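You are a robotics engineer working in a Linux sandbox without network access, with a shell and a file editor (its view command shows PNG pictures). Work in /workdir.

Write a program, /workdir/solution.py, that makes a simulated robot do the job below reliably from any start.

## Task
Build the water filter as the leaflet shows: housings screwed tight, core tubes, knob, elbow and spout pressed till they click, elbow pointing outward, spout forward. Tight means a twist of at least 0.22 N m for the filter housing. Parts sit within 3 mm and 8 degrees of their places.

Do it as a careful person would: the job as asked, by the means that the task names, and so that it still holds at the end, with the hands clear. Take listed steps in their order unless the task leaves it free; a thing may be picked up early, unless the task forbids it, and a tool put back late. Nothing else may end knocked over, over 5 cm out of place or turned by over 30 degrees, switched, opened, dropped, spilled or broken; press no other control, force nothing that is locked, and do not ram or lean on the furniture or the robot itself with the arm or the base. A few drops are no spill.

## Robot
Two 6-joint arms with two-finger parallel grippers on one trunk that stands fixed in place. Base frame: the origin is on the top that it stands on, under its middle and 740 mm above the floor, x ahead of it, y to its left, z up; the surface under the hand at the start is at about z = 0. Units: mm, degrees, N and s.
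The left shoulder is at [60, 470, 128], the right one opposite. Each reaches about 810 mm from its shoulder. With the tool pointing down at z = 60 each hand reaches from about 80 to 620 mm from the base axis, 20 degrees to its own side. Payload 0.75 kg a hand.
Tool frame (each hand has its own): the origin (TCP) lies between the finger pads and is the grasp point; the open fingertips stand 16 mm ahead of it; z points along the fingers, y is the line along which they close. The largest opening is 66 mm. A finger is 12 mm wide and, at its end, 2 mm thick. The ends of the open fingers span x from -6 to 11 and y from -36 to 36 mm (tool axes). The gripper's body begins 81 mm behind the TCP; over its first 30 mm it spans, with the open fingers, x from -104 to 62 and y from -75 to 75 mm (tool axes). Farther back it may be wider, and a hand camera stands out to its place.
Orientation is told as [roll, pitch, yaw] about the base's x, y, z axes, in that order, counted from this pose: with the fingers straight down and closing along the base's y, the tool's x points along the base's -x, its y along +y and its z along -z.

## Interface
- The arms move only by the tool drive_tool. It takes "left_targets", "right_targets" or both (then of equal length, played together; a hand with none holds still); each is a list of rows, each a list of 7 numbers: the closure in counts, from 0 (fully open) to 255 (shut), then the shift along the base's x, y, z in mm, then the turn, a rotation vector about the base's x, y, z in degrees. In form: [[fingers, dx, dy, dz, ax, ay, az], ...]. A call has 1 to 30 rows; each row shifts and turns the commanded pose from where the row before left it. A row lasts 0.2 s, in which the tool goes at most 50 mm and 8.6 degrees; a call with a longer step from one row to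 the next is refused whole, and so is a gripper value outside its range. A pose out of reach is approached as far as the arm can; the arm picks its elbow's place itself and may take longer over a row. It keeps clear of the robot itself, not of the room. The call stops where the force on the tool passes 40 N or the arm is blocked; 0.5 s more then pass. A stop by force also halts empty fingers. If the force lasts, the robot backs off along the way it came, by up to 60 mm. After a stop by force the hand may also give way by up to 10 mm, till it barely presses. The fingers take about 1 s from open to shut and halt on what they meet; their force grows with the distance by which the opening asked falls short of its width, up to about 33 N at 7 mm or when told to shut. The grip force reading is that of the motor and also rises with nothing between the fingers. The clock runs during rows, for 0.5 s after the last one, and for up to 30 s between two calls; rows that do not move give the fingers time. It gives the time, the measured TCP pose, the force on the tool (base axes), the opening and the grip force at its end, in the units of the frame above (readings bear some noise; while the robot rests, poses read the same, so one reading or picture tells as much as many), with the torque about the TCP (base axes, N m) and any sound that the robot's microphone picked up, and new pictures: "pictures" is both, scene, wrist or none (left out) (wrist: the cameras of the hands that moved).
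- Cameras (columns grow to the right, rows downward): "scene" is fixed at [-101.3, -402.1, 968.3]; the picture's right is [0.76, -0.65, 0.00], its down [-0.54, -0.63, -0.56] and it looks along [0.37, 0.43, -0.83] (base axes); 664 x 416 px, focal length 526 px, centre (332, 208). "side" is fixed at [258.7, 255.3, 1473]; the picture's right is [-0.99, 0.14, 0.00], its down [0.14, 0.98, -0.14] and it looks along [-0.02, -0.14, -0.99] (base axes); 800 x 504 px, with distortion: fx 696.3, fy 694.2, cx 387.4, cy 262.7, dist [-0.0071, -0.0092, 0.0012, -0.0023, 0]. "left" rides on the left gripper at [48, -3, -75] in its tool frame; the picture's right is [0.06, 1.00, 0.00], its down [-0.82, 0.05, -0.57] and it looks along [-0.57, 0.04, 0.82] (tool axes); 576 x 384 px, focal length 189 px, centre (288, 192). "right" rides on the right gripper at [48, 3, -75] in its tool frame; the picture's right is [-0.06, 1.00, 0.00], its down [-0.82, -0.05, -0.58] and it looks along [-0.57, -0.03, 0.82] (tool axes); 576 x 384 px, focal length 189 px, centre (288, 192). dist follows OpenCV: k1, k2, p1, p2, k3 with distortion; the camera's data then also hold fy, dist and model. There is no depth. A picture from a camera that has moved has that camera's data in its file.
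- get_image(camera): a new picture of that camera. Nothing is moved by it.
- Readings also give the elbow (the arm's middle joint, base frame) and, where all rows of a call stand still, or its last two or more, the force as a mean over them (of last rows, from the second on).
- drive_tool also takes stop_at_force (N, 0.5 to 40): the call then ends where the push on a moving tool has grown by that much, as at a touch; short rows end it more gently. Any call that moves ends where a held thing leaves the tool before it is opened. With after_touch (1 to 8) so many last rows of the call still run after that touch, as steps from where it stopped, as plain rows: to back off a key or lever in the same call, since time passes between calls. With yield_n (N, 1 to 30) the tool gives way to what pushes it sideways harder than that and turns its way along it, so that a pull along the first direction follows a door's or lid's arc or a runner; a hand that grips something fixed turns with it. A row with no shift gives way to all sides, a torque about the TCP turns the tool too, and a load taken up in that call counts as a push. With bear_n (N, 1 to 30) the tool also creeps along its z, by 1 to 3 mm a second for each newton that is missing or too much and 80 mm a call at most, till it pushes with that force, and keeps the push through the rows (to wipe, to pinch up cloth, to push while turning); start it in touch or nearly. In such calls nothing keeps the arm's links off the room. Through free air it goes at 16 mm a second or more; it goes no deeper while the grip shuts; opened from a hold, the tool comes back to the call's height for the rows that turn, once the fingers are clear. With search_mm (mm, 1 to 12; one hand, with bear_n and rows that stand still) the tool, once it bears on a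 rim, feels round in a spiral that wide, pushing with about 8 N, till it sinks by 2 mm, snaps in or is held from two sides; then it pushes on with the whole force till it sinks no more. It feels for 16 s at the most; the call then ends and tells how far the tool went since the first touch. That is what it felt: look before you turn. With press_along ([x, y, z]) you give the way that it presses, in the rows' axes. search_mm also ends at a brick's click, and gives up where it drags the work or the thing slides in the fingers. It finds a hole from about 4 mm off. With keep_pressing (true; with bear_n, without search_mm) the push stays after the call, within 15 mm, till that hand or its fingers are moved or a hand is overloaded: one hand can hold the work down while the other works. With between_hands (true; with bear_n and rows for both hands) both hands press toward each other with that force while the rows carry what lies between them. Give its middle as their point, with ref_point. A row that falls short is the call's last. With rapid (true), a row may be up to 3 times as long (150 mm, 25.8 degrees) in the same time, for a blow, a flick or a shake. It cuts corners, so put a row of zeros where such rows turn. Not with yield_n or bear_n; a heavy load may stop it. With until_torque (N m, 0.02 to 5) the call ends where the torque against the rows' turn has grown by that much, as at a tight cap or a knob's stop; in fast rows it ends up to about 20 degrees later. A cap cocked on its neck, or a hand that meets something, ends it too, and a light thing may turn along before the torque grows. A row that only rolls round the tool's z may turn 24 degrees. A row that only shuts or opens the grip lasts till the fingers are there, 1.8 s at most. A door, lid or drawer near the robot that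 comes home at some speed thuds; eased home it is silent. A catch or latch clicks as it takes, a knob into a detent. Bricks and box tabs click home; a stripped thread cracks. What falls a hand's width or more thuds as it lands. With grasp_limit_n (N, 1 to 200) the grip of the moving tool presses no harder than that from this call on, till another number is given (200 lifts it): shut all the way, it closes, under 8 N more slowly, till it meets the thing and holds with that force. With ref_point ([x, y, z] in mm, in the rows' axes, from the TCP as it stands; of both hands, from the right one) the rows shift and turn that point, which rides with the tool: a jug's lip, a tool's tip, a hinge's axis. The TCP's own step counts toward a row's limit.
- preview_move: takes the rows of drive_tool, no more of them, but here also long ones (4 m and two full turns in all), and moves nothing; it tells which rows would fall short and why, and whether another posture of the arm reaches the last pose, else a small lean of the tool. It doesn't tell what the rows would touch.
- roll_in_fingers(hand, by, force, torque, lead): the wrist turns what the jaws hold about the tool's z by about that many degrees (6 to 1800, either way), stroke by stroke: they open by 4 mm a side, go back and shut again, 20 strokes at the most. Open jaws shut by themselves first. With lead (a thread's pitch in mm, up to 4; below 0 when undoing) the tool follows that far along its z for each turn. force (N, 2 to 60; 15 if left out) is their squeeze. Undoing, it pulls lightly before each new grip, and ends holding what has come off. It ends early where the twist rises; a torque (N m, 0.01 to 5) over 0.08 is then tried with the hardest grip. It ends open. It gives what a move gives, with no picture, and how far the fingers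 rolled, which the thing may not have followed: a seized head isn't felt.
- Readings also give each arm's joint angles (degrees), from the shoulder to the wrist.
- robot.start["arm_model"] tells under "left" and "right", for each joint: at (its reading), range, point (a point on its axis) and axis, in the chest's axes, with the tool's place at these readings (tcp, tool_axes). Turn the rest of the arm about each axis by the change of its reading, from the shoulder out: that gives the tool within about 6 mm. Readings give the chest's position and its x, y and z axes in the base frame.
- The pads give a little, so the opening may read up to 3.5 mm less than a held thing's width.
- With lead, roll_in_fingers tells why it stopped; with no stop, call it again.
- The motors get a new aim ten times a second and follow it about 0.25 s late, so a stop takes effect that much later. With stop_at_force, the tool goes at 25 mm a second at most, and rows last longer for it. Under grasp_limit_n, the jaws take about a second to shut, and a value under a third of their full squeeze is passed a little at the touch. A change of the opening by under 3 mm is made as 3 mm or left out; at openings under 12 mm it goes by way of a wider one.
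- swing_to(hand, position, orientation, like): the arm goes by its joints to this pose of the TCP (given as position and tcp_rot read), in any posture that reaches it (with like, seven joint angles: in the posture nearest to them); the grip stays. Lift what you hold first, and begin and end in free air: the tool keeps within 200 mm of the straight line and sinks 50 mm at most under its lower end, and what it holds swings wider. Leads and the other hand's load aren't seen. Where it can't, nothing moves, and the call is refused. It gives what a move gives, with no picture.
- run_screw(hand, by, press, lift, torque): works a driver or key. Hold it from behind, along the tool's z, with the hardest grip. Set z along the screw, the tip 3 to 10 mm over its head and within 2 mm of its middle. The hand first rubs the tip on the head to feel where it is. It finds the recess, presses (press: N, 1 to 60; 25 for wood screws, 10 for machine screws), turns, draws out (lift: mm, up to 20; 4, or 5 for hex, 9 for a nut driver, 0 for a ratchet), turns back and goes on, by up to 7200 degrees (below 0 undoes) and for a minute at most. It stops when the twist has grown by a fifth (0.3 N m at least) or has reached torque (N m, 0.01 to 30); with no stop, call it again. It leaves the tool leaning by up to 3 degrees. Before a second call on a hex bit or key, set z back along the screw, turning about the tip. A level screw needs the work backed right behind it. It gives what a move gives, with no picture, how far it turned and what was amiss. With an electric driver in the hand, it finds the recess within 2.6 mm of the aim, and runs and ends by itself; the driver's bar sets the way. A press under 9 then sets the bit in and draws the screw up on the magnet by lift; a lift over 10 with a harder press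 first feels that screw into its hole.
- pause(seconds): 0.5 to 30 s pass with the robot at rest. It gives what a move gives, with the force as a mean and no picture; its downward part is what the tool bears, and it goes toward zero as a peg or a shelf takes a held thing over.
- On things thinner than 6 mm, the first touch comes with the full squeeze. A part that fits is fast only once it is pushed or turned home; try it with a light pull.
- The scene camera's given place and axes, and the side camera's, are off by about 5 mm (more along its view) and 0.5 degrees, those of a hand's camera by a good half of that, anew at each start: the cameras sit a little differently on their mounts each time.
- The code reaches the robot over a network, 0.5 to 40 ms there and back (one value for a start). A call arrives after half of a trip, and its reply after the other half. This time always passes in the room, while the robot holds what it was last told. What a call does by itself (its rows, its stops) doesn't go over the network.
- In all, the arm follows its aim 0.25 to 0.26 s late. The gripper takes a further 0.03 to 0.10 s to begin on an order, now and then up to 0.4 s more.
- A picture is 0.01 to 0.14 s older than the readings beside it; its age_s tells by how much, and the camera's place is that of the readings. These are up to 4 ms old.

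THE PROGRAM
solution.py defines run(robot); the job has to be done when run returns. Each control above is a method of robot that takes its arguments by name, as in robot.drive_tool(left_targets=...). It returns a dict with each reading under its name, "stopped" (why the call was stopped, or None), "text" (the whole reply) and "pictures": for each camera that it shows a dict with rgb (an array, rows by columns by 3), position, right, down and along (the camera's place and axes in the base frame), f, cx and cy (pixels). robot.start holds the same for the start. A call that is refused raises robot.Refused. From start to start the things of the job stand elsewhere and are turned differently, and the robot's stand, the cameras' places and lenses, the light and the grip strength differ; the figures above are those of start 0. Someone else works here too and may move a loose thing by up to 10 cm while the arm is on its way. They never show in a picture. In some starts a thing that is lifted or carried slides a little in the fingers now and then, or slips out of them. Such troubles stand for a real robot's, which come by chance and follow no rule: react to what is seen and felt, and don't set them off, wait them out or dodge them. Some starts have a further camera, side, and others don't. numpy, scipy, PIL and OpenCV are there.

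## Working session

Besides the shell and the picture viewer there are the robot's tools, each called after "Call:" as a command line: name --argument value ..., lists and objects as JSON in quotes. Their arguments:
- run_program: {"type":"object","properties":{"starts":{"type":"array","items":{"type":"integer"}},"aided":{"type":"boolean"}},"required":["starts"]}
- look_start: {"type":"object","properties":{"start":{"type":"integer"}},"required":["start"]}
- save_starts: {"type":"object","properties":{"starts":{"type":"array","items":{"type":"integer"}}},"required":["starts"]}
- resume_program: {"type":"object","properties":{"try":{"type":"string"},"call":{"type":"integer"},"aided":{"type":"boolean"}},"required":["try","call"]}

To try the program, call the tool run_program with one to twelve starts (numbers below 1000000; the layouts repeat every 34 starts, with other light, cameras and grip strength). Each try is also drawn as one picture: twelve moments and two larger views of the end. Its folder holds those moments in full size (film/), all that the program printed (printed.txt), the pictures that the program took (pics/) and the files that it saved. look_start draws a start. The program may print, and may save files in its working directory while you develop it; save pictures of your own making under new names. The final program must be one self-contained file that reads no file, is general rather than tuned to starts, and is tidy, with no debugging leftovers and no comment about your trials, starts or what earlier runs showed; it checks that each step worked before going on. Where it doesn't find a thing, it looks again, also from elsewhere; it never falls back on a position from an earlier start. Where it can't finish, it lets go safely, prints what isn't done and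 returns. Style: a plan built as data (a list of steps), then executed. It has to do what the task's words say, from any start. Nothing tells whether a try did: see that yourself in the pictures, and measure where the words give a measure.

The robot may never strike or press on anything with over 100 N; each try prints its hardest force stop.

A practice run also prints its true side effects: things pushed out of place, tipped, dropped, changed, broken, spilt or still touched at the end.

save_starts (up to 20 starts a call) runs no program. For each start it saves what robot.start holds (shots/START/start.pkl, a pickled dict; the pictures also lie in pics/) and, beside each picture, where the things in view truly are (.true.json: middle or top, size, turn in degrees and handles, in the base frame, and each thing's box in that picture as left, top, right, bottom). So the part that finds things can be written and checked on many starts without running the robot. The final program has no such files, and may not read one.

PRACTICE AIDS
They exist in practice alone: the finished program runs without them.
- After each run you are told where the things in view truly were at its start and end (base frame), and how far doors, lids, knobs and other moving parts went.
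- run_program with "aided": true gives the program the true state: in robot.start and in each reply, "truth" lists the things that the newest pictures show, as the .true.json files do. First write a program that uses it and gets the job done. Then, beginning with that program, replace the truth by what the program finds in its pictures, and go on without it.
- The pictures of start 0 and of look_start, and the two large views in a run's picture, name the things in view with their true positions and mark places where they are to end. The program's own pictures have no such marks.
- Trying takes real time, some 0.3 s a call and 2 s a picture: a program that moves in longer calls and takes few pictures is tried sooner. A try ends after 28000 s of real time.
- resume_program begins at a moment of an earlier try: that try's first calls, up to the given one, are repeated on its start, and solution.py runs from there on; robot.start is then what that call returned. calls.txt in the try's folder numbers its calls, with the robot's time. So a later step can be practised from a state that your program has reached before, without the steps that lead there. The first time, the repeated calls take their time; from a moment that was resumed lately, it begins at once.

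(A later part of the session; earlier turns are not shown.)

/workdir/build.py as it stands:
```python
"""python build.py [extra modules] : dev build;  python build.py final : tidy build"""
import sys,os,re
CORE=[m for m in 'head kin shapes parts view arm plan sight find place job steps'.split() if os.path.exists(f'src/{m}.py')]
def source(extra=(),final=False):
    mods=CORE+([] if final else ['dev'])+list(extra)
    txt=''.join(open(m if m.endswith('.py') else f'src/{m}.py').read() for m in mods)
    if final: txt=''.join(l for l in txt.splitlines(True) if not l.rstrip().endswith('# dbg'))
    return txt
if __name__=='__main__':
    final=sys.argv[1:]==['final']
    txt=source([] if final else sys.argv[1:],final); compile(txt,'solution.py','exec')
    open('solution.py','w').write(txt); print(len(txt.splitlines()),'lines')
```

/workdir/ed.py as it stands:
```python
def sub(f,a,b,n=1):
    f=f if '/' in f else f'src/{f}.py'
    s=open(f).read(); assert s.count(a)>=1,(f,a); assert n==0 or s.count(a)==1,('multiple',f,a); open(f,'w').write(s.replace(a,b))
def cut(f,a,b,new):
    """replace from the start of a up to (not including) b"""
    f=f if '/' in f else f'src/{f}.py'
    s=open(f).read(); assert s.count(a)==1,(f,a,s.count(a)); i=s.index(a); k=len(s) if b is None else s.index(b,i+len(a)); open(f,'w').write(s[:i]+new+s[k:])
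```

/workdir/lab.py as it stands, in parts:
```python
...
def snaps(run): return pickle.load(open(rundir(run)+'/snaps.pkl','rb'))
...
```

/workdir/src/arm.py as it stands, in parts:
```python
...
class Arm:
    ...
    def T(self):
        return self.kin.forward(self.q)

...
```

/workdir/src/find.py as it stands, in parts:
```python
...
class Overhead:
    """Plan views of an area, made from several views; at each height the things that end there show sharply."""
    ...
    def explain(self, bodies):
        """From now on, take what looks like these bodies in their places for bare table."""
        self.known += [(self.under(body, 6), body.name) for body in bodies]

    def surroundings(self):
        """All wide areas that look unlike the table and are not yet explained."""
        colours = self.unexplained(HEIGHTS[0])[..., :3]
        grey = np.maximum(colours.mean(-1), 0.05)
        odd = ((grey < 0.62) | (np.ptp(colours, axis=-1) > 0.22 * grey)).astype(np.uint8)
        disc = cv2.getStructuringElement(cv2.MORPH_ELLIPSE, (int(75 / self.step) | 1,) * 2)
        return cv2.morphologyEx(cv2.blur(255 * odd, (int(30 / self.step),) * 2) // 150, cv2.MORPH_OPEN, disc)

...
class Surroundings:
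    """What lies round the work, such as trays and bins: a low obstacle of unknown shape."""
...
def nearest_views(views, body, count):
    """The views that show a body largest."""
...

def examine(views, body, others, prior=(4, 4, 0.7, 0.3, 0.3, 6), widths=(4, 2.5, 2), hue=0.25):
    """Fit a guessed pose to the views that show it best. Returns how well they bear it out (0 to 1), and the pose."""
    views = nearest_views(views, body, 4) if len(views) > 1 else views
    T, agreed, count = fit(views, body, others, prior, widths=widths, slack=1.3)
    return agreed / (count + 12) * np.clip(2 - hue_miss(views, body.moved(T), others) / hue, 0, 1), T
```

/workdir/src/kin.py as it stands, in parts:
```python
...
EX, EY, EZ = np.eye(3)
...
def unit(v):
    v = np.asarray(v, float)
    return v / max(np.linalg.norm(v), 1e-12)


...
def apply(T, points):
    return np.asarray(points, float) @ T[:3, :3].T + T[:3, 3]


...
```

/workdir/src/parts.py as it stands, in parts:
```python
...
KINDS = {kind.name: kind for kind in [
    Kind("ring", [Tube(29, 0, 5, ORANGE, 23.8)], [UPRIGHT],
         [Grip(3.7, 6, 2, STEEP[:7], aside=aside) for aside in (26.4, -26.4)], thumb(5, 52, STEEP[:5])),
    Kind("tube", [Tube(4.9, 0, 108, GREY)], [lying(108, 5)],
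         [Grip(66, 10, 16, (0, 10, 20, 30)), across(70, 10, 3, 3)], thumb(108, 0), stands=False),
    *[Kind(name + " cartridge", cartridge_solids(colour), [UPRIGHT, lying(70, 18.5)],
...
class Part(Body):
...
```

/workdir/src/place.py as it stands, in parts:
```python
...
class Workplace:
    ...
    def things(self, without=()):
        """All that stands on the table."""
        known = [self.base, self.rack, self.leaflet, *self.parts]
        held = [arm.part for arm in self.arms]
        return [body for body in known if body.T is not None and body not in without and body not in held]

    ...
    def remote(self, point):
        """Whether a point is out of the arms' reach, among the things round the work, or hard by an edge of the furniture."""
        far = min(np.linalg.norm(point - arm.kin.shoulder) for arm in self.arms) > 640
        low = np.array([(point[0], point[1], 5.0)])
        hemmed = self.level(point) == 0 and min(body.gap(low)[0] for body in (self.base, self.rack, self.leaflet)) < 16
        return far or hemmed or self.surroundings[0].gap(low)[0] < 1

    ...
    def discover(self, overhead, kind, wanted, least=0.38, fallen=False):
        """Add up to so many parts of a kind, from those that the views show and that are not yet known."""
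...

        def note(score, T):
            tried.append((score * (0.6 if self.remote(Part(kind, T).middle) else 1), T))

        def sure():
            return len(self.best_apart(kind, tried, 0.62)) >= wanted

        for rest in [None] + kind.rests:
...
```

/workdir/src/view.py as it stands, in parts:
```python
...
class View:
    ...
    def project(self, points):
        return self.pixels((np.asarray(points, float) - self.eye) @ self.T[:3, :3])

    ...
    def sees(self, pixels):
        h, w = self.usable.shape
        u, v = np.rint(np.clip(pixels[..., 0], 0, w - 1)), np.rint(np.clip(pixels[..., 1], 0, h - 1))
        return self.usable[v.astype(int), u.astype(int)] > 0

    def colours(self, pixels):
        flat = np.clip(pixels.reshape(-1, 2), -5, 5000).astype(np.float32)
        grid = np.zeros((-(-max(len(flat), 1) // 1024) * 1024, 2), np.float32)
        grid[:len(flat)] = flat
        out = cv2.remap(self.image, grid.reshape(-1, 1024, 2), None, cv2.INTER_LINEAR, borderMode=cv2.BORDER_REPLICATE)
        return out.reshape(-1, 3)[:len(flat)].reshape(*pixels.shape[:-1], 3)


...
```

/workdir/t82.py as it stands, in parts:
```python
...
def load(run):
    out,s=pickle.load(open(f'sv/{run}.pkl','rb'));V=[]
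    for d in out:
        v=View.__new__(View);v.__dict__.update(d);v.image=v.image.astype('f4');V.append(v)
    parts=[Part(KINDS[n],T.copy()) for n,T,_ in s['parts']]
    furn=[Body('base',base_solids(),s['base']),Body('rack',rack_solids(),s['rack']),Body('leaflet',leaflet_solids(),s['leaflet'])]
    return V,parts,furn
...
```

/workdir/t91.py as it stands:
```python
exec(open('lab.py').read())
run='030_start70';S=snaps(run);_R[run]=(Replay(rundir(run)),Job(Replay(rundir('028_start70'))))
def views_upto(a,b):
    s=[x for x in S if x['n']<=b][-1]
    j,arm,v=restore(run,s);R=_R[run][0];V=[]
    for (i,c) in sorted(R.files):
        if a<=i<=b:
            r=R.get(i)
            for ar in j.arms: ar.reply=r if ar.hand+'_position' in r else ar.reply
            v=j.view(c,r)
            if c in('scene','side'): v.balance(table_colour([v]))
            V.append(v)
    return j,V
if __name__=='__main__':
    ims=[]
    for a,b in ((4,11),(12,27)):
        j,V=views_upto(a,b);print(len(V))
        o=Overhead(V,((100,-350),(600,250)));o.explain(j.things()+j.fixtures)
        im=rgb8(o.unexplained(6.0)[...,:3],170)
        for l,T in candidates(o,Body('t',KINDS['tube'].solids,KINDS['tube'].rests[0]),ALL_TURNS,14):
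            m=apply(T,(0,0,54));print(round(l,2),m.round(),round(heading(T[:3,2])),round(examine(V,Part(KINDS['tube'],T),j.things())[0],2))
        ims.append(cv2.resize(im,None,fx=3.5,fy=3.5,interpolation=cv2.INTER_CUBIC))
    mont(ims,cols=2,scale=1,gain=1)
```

```bash
cd /workdir && cat src/arm.py && cat src/dev.py
```

```text
# ---------------------------------------------------------------- the arms

PAD_X, FINGERTIP, FULL_OPENING, TOUCH, MOST_DRIFT = 3.0, 16.0, 66.0, 6.0, 2.6
STIFFNESS = np.array([90.0, 165.0, 180.0, 22.0, 55.0, 12.0])
JITTER = np.array([0.08, 0.1, 0.1, 0.12, 0.12, 0.12])
LOWEST, HIGHEST = np.array([-170, -98, 24, -110, 12, -166]), np.array([170, 66, 170, 110, 121, 166])


class Interrupted(Exception):
    """The robot ended a move early."""


def hand_spheres(opening):
    """Spheres (x, y, z, radius) in the tool frame that cover the fingers and then the hand."""
    finger = []
    for z in (15.0, 10.0, 3.0, -6.0, -18.0, -33.0, -50.0, -68.0):
        back = min(FINGERTIP - z, 66) / 66
        radius = 1.0 + 4.0 * back
        for x in np.linspace(-0.5 - 21 * back, 7.4 + 12 * back, 3):
            finger += [(x, opening / 2 + y, z, radius) for y in (radius + 5 * back ** 2, 1 + 25 * back)]
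    finger = np.array(finger)
    bar = [(x, y, -92, 23) for x in (-8, 8) for y in (-60, -40, -20, 0, 20, 40, 60)]
    rest = [(54, 0, -83, 25), (-92, 0, -120, 36), (-55, 0, -125, 22), (0, 0, -130, 42), (0, 0, -165, 42), (0, 0, -200, 45)]
    return np.vstack([finger, finger * (1, -1, 1, 1), bar, rest])


def reading(reply, hand):
    return pose(Rotation.from_euler("xyz", reply[hand + "_tcp_rot"], degrees=True).as_matrix() @ TOOL_DOWN,
                reply[hand + "_position"])


class Arm:
    """Moves one soft arm to true poses: it allows for the joints' offsets, sag and friction, and learns the latter."""

    def __init__(self, robot, hand):
        self.robot, self.hand, self.reply = robot, hand, robot.start
        self.kin = Kinematics(robot.start, hand)
        self.side = np.sign(self.kin.shoulder[1])
        self.offset, self.learnt = np.zeros(6), {1: np.zeros(6), -1: np.zeros(6)}
        self.aim = reading(robot.start, hand)
        self.mount = inv(self.aim) @ camera_pose(robot.start["pictures"][hand])
        self.closure, self.heard, self.shunned = 0.0, "", []
        self.part, self.grip, self.pinch, self.carried, self.sureness = None, None, None, None, 0.0

    @property
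    def q(self):
        return self.kin.inverse(reading(self.reply, self.hand)) + self.offset

    @property
    def T(self):
        return self.kin.forward(self.q)

    @property
    def width(self):
        return self.reply[self.hand + "_width"]

    def within(self, q, slack=0.0):
        """The nearest joint pose that is inside the ranges."""
        return np.clip(q, LOWEST + self.offset - slack, HIGHEST + self.offset + slack)

    def allows(self, q, slack=0.0):
        return np.all(q == self.within(q, slack), axis=-1)

    def body(self):
        """The moving links, as they stand."""
        q = self.q
        T, points, _ = self.kin.chain(q)
        knee = self.kin.shoulder + turn(EZ, q[0]) @ turn(EY, q[1]) @ EZ * 300
        solids = [rod(points[0], knee, 25, BLACK), rod(knee, points[2], 42, BLACK), rod(points[2], points[3], 34, BLACK),
                  Tube(44, -235, -111, BLACK, 0, T), Box((-30, -80, -111), (64, 80, -50), BLACK, T),
                  Box((-125, -28, -150), (-30, 28, -88), BLACK, T), Box((-14, -50, -50), (18, 50, 18), BLACK, T)]
        return Body(self.hand + " arm", solids, np.eye(4))

    def lag(self, q, way):
        """How far each joint's command has to lead to move it that way (+1 or -1), or to hold it (0)."""
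        lever = self.kin.upper * np.sin(np.radians(q[1] + self.kin.crank)) + self.kin.fore * np.sin(np.radians(q[1] + q[2]))
        up = np.array([0.11, 0.6 - 0.0018 * lever, 0.1, 0.21, 0.17, 0.18]) + self.learnt[1]
        down = np.array([-0.11, -0.45 - 0.0041 * lever, -0.75, -0.21, -0.3, -0.18]) + self.learnt[-1]
        return (up + down) / 2 + way * (up - down) / 2

    def lead(self):
        """How far each joint's command is ahead of the joint."""
        return self.kin.inverse(self.aim) + self.offset - self.q

    def learn(self, way, before):
        """Correct the friction bands from where a free move came to rest."""
        q, lag = self.q, self.lead()
        moved = way * (q - before) > 0.15
        beyond = np.maximum(lag - self.lag(q, 1), 0) + np.minimum(lag - self.lag(q, -1), 0)
        error = np.clip(np.where(moved, lag - self.lag(q, way), beyond), -1.5, 1.5)
        gain = np.where(np.abs(error) > 0.4, 0.7, 0.35)
        for edge in (1, -1):
            share = np.where(np.where(moved, way, np.sign(beyond)) == edge, 1.0, 0.4)
            self.learnt[edge] = np.clip(self.learnt[edge] + error * gain * share, -1.2, 1.2)

    def note(self, reply):
        self.reply = reply
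        self.heard += "".join(line for line in reply["text"].split("\n") if line.startswith("heard"))
        told = [l for l in reply["text"].split("\n") if not l.startswith(("left", "right", "chest", "t:", "stops so", "picture"))]  # dbg
        if told: trace("TOLD", *told)  # dbg
        if "commanded pose is now the measured one" in reply["text"]:
            self.aim = reading(reply, self.hand)
        return reply

    def drive(self, rows, **options):
        reply = self.robot.drive_tool(**{self.hand + "_targets": rows}, **options)
        for row in rows:
            self.aim = nudged(self.aim, np.array(row[1:]))
        return self.note(reply)

    def play(self, commands, picture=False, still=0):
        """Send joint commands as rows, and then some rows that stand still."""
        rows, aim = [], self.aim
        for q in commands:
            T = self.kin.forward(self.within(q, 4) - self.offset)
            step, aim = difference(T, aim), T
            count = int(max(np.linalg.norm(step[:3]) / 48, np.linalg.norm(step[3:]) / 8.4)) + 1
            rows += [[self.closure, *(step / count).tolist()]] * count
        rows += [[self.closure] + [0.0] * 6] * still
        for first in range(0, len(rows), 30):
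            some = rows[first:first + 30]
            shown = "wrist" if picture and first + 30 >= len(rows) else "none"
            reply = self.drive(some, pictures=shown)
            if reply["stopped"]:
                raise Interrupted(reply["stopped"])
            if "out of reach" in reply["text"]:
                self.aim = self.kin.forward(self.q - self.offset + self.lag(self.q, 0))
                raise Interrupted("a pose was out of reach")

    def reaches(self, path):
        """Whether the robot would let the arm pass through some joint poses."""
        poses = [self.aim] + [self.kin.forward(q - self.offset) for q in path[::-len(path) // 30][::-1]]
        rows = [[self.closure, *difference(B, A).tolist()] for A, B in zip(poses, poses[1:])]
        return "fall short" not in self.robot.preview_move(**{self.hand + "_targets": rows})["text"]

    def swing(self, T):
        """Go by the joints to a pose as it is read."""
        angles = Rotation.from_matrix(T[:3, :3] @ TOOL_DOWN).as_euler("xyz", degrees=True)
        reply = self.robot.swing_to(hand=self.hand, position=T[:3, 3].tolist(), orientation=angles.tolist(),
                                    like=self.reply[self.hand + "_joint angles"])
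        self.aim = T
        self.note(reply)

    def resync(self):
        """Command the present aim outright, since rows only add to it and their sum drifts."""
        before = self.T  # dbg
        with suppress(self.robot.Refused):
            self.swing(self.aim)
        trace("resync", self.hand, difference(self.T, before)[:3], self.learnt[1], self.learnt[-1])  # dbg

    def follow(self, path, picture=False, free=True, start=None):
        """Pass through joint poses, taking up each joint's friction before it has to move or turn back."""
        commands, way = [], np.zeros(6)
        last = turned_at = self.q if start is None else start
        for index, q in enumerate(path):
            change = q - last
            ahead = path[min(index + 2, len(path) - 1)] - last
            new = np.where(np.abs(change) > 0.08, np.sign(change), np.where(np.abs(ahead) > 0.12, np.sign(ahead), way))
            if index == 0 or new[1] != way[1]:
                commands.append(last + self.lag(last, new))
            turned_at = np.where(new != way, last, turned_at)
            commands.append(q + self.lag(q, new))
            last, way = q, new
        self.play(commands, picture, still=int(picture))
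        if free and np.abs(self.lead() - self.lag(self.q, way)).max() > MOST_DRIFT:
            trace("DRIFT", self.lead() - self.lag(self.q, way))  # dbg
            self.resync()
            self.play([], picture, still=1)
        elif free:
            self.learn(way, turned_at)

    def line(self, goal, step=20.0, start=None):
        """Joint poses along the straight way to a tool pose."""
        T = self.T if start is None else start
        change = difference(goal, T)
        count = int(max(np.linalg.norm(change[:3]) / step, np.linalg.norm(change[3:]) / 7)) + 1
        return [self.kin.inverse(nudged(T, change * k / count)) for k in range(1, count + 1)]

    def nudge(self, goal, point, tolerance, free=True):
        """One small step toward a tool pose, with the joints that bring a point of the tool there most surely."""
        q, T = self.q, self.T
        J = np.radians(self.kin.jacobian(q))
        J = np.vstack([J[:3] + np.cross(J[3:].T, T[:3, :3] @ point).T, np.degrees(J[3:])]) / tolerance[:, None]
        wanted, options = difference(goal, T, point) / tolerance, []
        for chosen in itertools.product((0, 1), repeat=6):
            A = J * chosen
            change = np.linalg.solve(A.T @ A + 0.05 * np.eye(6), A.T @ wanted)
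            options.append((np.sum((A @ change - wanted) ** 2) + 0.6 * np.sum((A * JITTER) ** 2) + 1e3 * (not any(chosen)), change))
        change = min(options, key=lambda option: option[0])[1]
        way = np.sign(change) * (np.abs(change) > 1e-6)
        self.play([q + self.lag(q, way), q + change + self.lag(q, way)])
        if free:
            self.learn(way, q)

    def settle(self, goal, point=(0, 0, 0), across=0.6, height=1.5, lean=0.8, tries=5):
        """Nudge until a point of the tool is where the goal has it. Returns the distance that is left."""
        tolerance = np.array([across, across, height, lean, lean, 2 * lean])
        for attempt in itertools.count():
            error = difference(goal, self.T, point)
            trace("settle", attempt, error)  # dbg
            scaled, distance = error / tolerance / (1 + 0.15 * attempt), np.linalg.norm(error[:3])
            if attempt >= tries + 2 * (distance > 4) or max(np.hypot(*scaled[:2]), np.abs(scaled[2:]).max()) < 1:
                return distance
            self.nudge(goal, point, tolerance)

    def sink(self, goal, point):
        """Go down toward a tool pose in small steps, each from where the last one ended, so that no force builds up.
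        Returns how far above the goal a point of the tool has come to rest."""
        above, stalls, lead = difference(self.T, goal, point)[2], 0, 0.0
        while above > 0.8 and stalls < (2 if self.reply[self.hand + "_contact_force"][2] > TOUCH else 5):
            self.nudge(at(0, 0, max(above - 3, -0.3) - lead) @ goal, point, np.array([0.6, 0.6, 0.8, 0.8, 0.8, 1.6]), free=False)
            before, above = above, difference(self.T, goal, point)[2]
            stalls = stalls + 1 if before - above < 0.6 else 0
            lead = lead + 1.5 if stalls else max(lead - (before - above), 0)
            trace("sink", difference(self.T, goal, point), self.reply[self.hand + "_contact_force"])  # dbg
        return above

    def push(self, goal, force, point=(0, 0, 0), rows=4):
        """Lean toward a tool pose and beyond it, so that a point of the tool would press there with a force (N, base axes)."""
        start, q = self.q, self.kin.inverse(goal)
        torque = self.kin.jacobian(q).T @ np.r_[force, np.cross(goal[:3, :3] @ point, force)] / 1000
        change = q + np.degrees(torque / STIFFNESS) - start
        lead = self.lag(q, np.clip(change / 0.3, -1, 1))
        now = self.lead() - lead
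        done = np.clip(now @ change / max(change @ change, 1e-6), 0, 1)
        self.play([start + lead + change * share for share in np.linspace(done, 1, rows + 1)], still=1)

    def relax(self):
        """Let the arm rest where it is, pressing on nothing."""
        with suppress(Interrupted):
            self.play([self.q + self.lag(self.q, 0)])

    def open_to(self, opening):
        """Set the opening for the rows to come."""
        self.closure = float(np.clip(255 * (1 - opening / FULL_OPENING), 0, 255))

    def fingers(self, opening, picture=False):
        self.open_to(opening)
        self.play([], picture, still=2)

    def rub(self, point, reach):
        """Zigzag a point of the tool over a patch with the waist and the wrist, while it goes on pressing."""
        q, middle = self.q, self.kin.inverse(self.aim) + self.offset
        J = np.radians(self.kin.jacobian(q))
        levers = np.linalg.norm((J[:3] + np.cross(J[3:].T, self.T[:3, :3] @ point).T)[:2], axis=0)
        middle[0] = q[0] + self.lag(q, 0)[0]
        commands = np.tile(middle, (int(11 * reach) + 2, 1))
        commands[:-2, 0] += np.linspace(-1, 1, len(commands) - 2) * (reach / levers[0] + 0.15)
        commands[:-2, 4] += np.resize([1, 1, 0, -1, -1, 0], len(commands) - 2) * (reach / max(levers[4], 2) + 0.24 + 0.08 * levers[4])
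        self.play(commands)

    def roll(self, degrees, pace, **options):
        """Turn the tool about its own z by so many degrees a row. Returns whether a torque stopped it."""
        count = int(np.ceil(abs(degrees) / pace))
        row = [self.closure, 0.0, 0.0, 0.0, *(self.aim[:3, 2] * degrees / count).tolist()]
        return bool(self.drive([row] * count, **options)["stopped"])

    def twist(self):
        """The torque with which the tool turns something about its z."""
        return -float(np.dot(self.reply[self.hand + "_wrist_torque"], self.T[:3, 2]))


import pickle, time, traceback
np.set_printoptions(precision=2, suppress=True, linewidth=220)
_T = {'lines': [], 'n': 0, 't0': time.time(), 'echo': False, 'cpu': time.process_time()}
def trace(*a):
    s = f"[{_T['n']}] " + ' '.join(f'{x:.2f}' if isinstance(x, (float, np.floating)) else str(x) for x in a)
    _T['lines'].append(s)
    if _T['echo']: print(s)
_T['snaps'] = []
def keep(tag, j, arm, **k):
    _T['snaps'].append(dict(tag=tag, n=_T['n'], hand=arm.hand, offset=[a.offset.copy() for a in j.arms], mount=[a.mount.copy() for a in j.arms], white=dict(j.white),
          reply=[{k: v for k, v in a.reply.items() if k not in ('pictures', 'text')} for a in j.arms], base=j.base.T.copy(), rack=j.rack.T.copy(), leaflet=j.leaflet.T.copy(),
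          parts=[(p.name, p.T.copy(), p.seat) for p in j.parts], held=None if arm.part is None else (j.parts.index(arm.part), arm.grip.__dict__, arm.pinch, arm.carried), **k))
def _skipping(job, to_do):
    step = to_do[0]
    trace("STEP", step.what); _T['job'] = job
    try: job.perform(step)
    except Failure as trouble:
        print("NOT DONE", step.what, trouble); trace("NOT DONE", step.what, trouble); job.leave(); _T['bad'] = _T.get('bad', 0) + 1
        if _T['bad'] > 2: to_do[1:] = []
    to_do.pop(0); return True
Job.skipping = _skipping
class Rec:
    def __init__(s, robot):
        s.robot = robot; s.start = robot.start; s.Refused = robot.Refused; s.log = [('start', {}, s.strip(robot.start), time.time())]
    def strip(s, r):
        r = dict(r)
        if r.get('pictures'): r['pictures'] = {c: {k: v for k, v in p.items() if k != 'rgb'} for c, p in r['pictures'].items()}
        return r
    def __getattr__(s, n):
        f = getattr(s.robot, n)
        def g(**k):
            _T['n'] += 1
            try: r = f(**k)
            except s.Refused as e:
                s.log.append((n, k, {'refused': str(e)}, time.time())); raise
            s.log.append((n, k, s.strip(r), time.time())); return r
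        return g
    def save(s):
        pickle.dump(s.log, open('log.pkl', 'wb')); pickle.dump(_T['snaps'], open('snaps.pkl', 'wb')); open('trace.txt', 'w').write('\n'.join(_T['lines']) + '\n')
_plain_run = globals().get('run')
def main(robot): _plain_run(robot); measure_turn(_T["job"], "spout")
def tell_truth(robot):
    if 'truth' not in robot.start: return
    seen = {}
    for cam in robot.start['pictures']:
        t = robot.get_image(camera=cam)['truth']
        for x in (t['things'] if isinstance(t, dict) else t):
            if isinstance(x, dict) and any(k in x.get('name', '') for k in ('base', 'spout', 'elbow', 'knob')): seen[x['name']] = (x['centre'][2], x['yaw'], x['tilt'])
    print('TRUTH', seen)
def run(robot):
    rec = Rec(robot)
    try: main(rec)
    except Exception: print(traceback.format_exc()[-900:]); trace(traceback.format_exc())
    finally:
        print('calls', _T['n'], 'real', int(time.time() - _T['t0']), 'cpu', int(time.process_time() - _T['cpu'])); rec.save()
def measure_turn(job, what):
    part = job.fitted.get(what); out = []
    if part is None: return
    try:
        for view in job.close_looks(apply(part.T, (15, 0, 115)), 160, 2):
            keep("final", job, view.arm, part=job.parts.index(part))
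            T = job.see_base(view) @ part.seat
            bend, others = Body('b', part.solids[2:]), job.things([part]) + [Body('s', part.solids[:2], T)]
            sc, U = max((examine([view], bend.moved(T @ spun(y)), others, (0.7, 0.7, 0.5, 0.2, 0.2, 6)) for y in range(-24, 25, 6)), key=lambda o: o[0])
            out.append(f"{wrap(heading(U[:3, 0]) - heading(T[:3, 0])):.1f} ({sc:.2f})")
    except (Failure, Interrupted) as e: out.append(str(e))
    print('TURN', what, *out); job.leave()
```

```bash
cd /workdir && python - <<'E'
import json,glob,collections
for s in range(34):
    seen={}
    for f in glob.glob(f'shots/{s}/pics/*.true.json'):
        t=json.load(open(f))
        th=t['things'] if isinstance(t,dict) else t
        for x in th:
            if isinstance(x,dict) and 'tube' in x.get('name',''): seen[x['name']]=x.get('centre',x.get('middle'))
    print(s,{k[-12:]:round(v[2]) for k,v in seen.items()})
E
```

```text
0 {'core tube': 62}
1 {'core tube': 62}
2 {'core tube': 62}
3 {'core tube': 62}
4 {'core tube': 62}
5 {'core tube': 62}
6 {'core tube': 62}
7 {'core tube': 62}
8 {'core tube': 62}
9 {'core tube': 62}
10 {'core tube': 62}
11 {'core tube': 62}
12 {'core tube': 62}
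13 {'core tube': 62}
14 {'core tube': 62}
15 {'core tube': 62}
16 {'core tube': 62}
17 {'core tube': 62}
18 {'core tube': 62}
19 {'core tube': 62}
20 {'core tube': 62}
21 {'core tube': 62}
22 {'core tube': 62}
23 {'core tube': 62}
24 {'core tube': 62}
25 {'core tube': 62}
26 {'core tube': 62}
27 {'core tube': 62}
28 {'core tube': 62}
29 {'core tube': 62}
30 {'core tube': 62}
31 {'core tube': 62}
32 {'core tube': 62}
33 {'core tube': 62}
```

```bash
cd /workdir && python - <<'E'
from ed import *
sub('find','''def examine(views, body, others,''','''def ridge_share(views, part):
    """The share of a lying tube along which the views show it darker than its two sides, and those alike, as no edge does."""
    sides = np.outer((-12, 0, 12), unit(np.cross(EZ, part.T[:3, 2])))
    points, ridged = apply(part.T, np.outer(np.linspace(8, 100, 12), EZ)) + sides[:, None], []
    for view in nearest_views(views, part, 4):
        pixels = view.project(points)
        left, middle, right = view.colours(pixels)
        darker = middle.mean(1) < 0.97 * np.minimum(left.mean(1), right.mean(1))
        ridged += list((darker & (np.linalg.norm(left - right, axis=1) < 0.3))[view.sees(pixels).all(0)])
    return np.mean(ridged) if ridged else 0.0


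def examine(views, body, others,''')
sub('place','''        def note(score, T):
            tried.append((score * (0.6 if self.remote(Part(kind, T).middle) else 1), T))
''','''        def note(score, T):
            part = Part(kind, T)
            if kind.name == "tube" and abs(T[2, 2]) < 0.7:
                score *= np.clip(ridge_share(overhead.views, part) / 0.35, 0.4, 1)
            tried.append((score * (0.6 if self.remote(part.middle) else 1), T))
''')
E
python build.py && cat > t93.py <<'E'
__name__='x'
exec(open('t91.py').read())
import time
for run,rng in (('030_start70',((4,11),(12,27),(30,33),(43,44))),('028_start70',((154,157),(161,162))),('028_start68',((187,191),))):
  S=snaps(run)
  for a,b in rng:
    j,V=views_upto(a,b)
    hs=[p for p in j.parts if p.name=='housing' and np.linalg.norm(p.middle[:2]-(455,-140))<40 and run[:3]=='030']
    for p in hs: j.parts.remove(p)
    o=Overhead(V);o.explain(j.things()+j.fixtures)
    j.surroundings=[Surroundings(o)]
    t=time.process_time()
    r=j.discover(o,KINDS['tube'],1,0.42,fallen=True)
    print(run,a,[p.middle.round() for p in r],round(time.process_time()-t,1))
E
timeout 550 python t93.py 2>&1 | tail -30
```

```text
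2588 lines
built:1336: RuntimeWarning: overflow encountered in multiply
  self.distance = cv2.distanceTransform(1 - overhead.surroundings(), cv2.DIST_L2, 3) * overhead.step
030_start70 4 [array([ 454., -122.,    4.])] 3.0
030_start70 12 [array([ 458., -122.,    8.])] 3.3
030_start70 30 [array([ 456., -142.,    4.])] 2.5
030_start70 43 [] 1.2
028_start70 154 [array([150.,  45.,   3.])] 2.5
028_start70 161 [array([154.,  47.,  10.])] 1.6
028_start68 187 [array([242., 119.,   7.])] 2.2
```

```bash
cd /workdir && python - <<'E'
from ed import *
sub('find','cv2.distanceTransform(1 - overhead.surroundings(), cv2.DIST_L2, 3) * overhead.step','np.minimum(cv2.distanceTransform(1 - overhead.surroundings(), cv2.DIST_L2, 3), 1e3) * overhead.step')
E
python build.py && rm -rf old/src_031 && cp -r src old/src_031
```

```text
2588 lines
```

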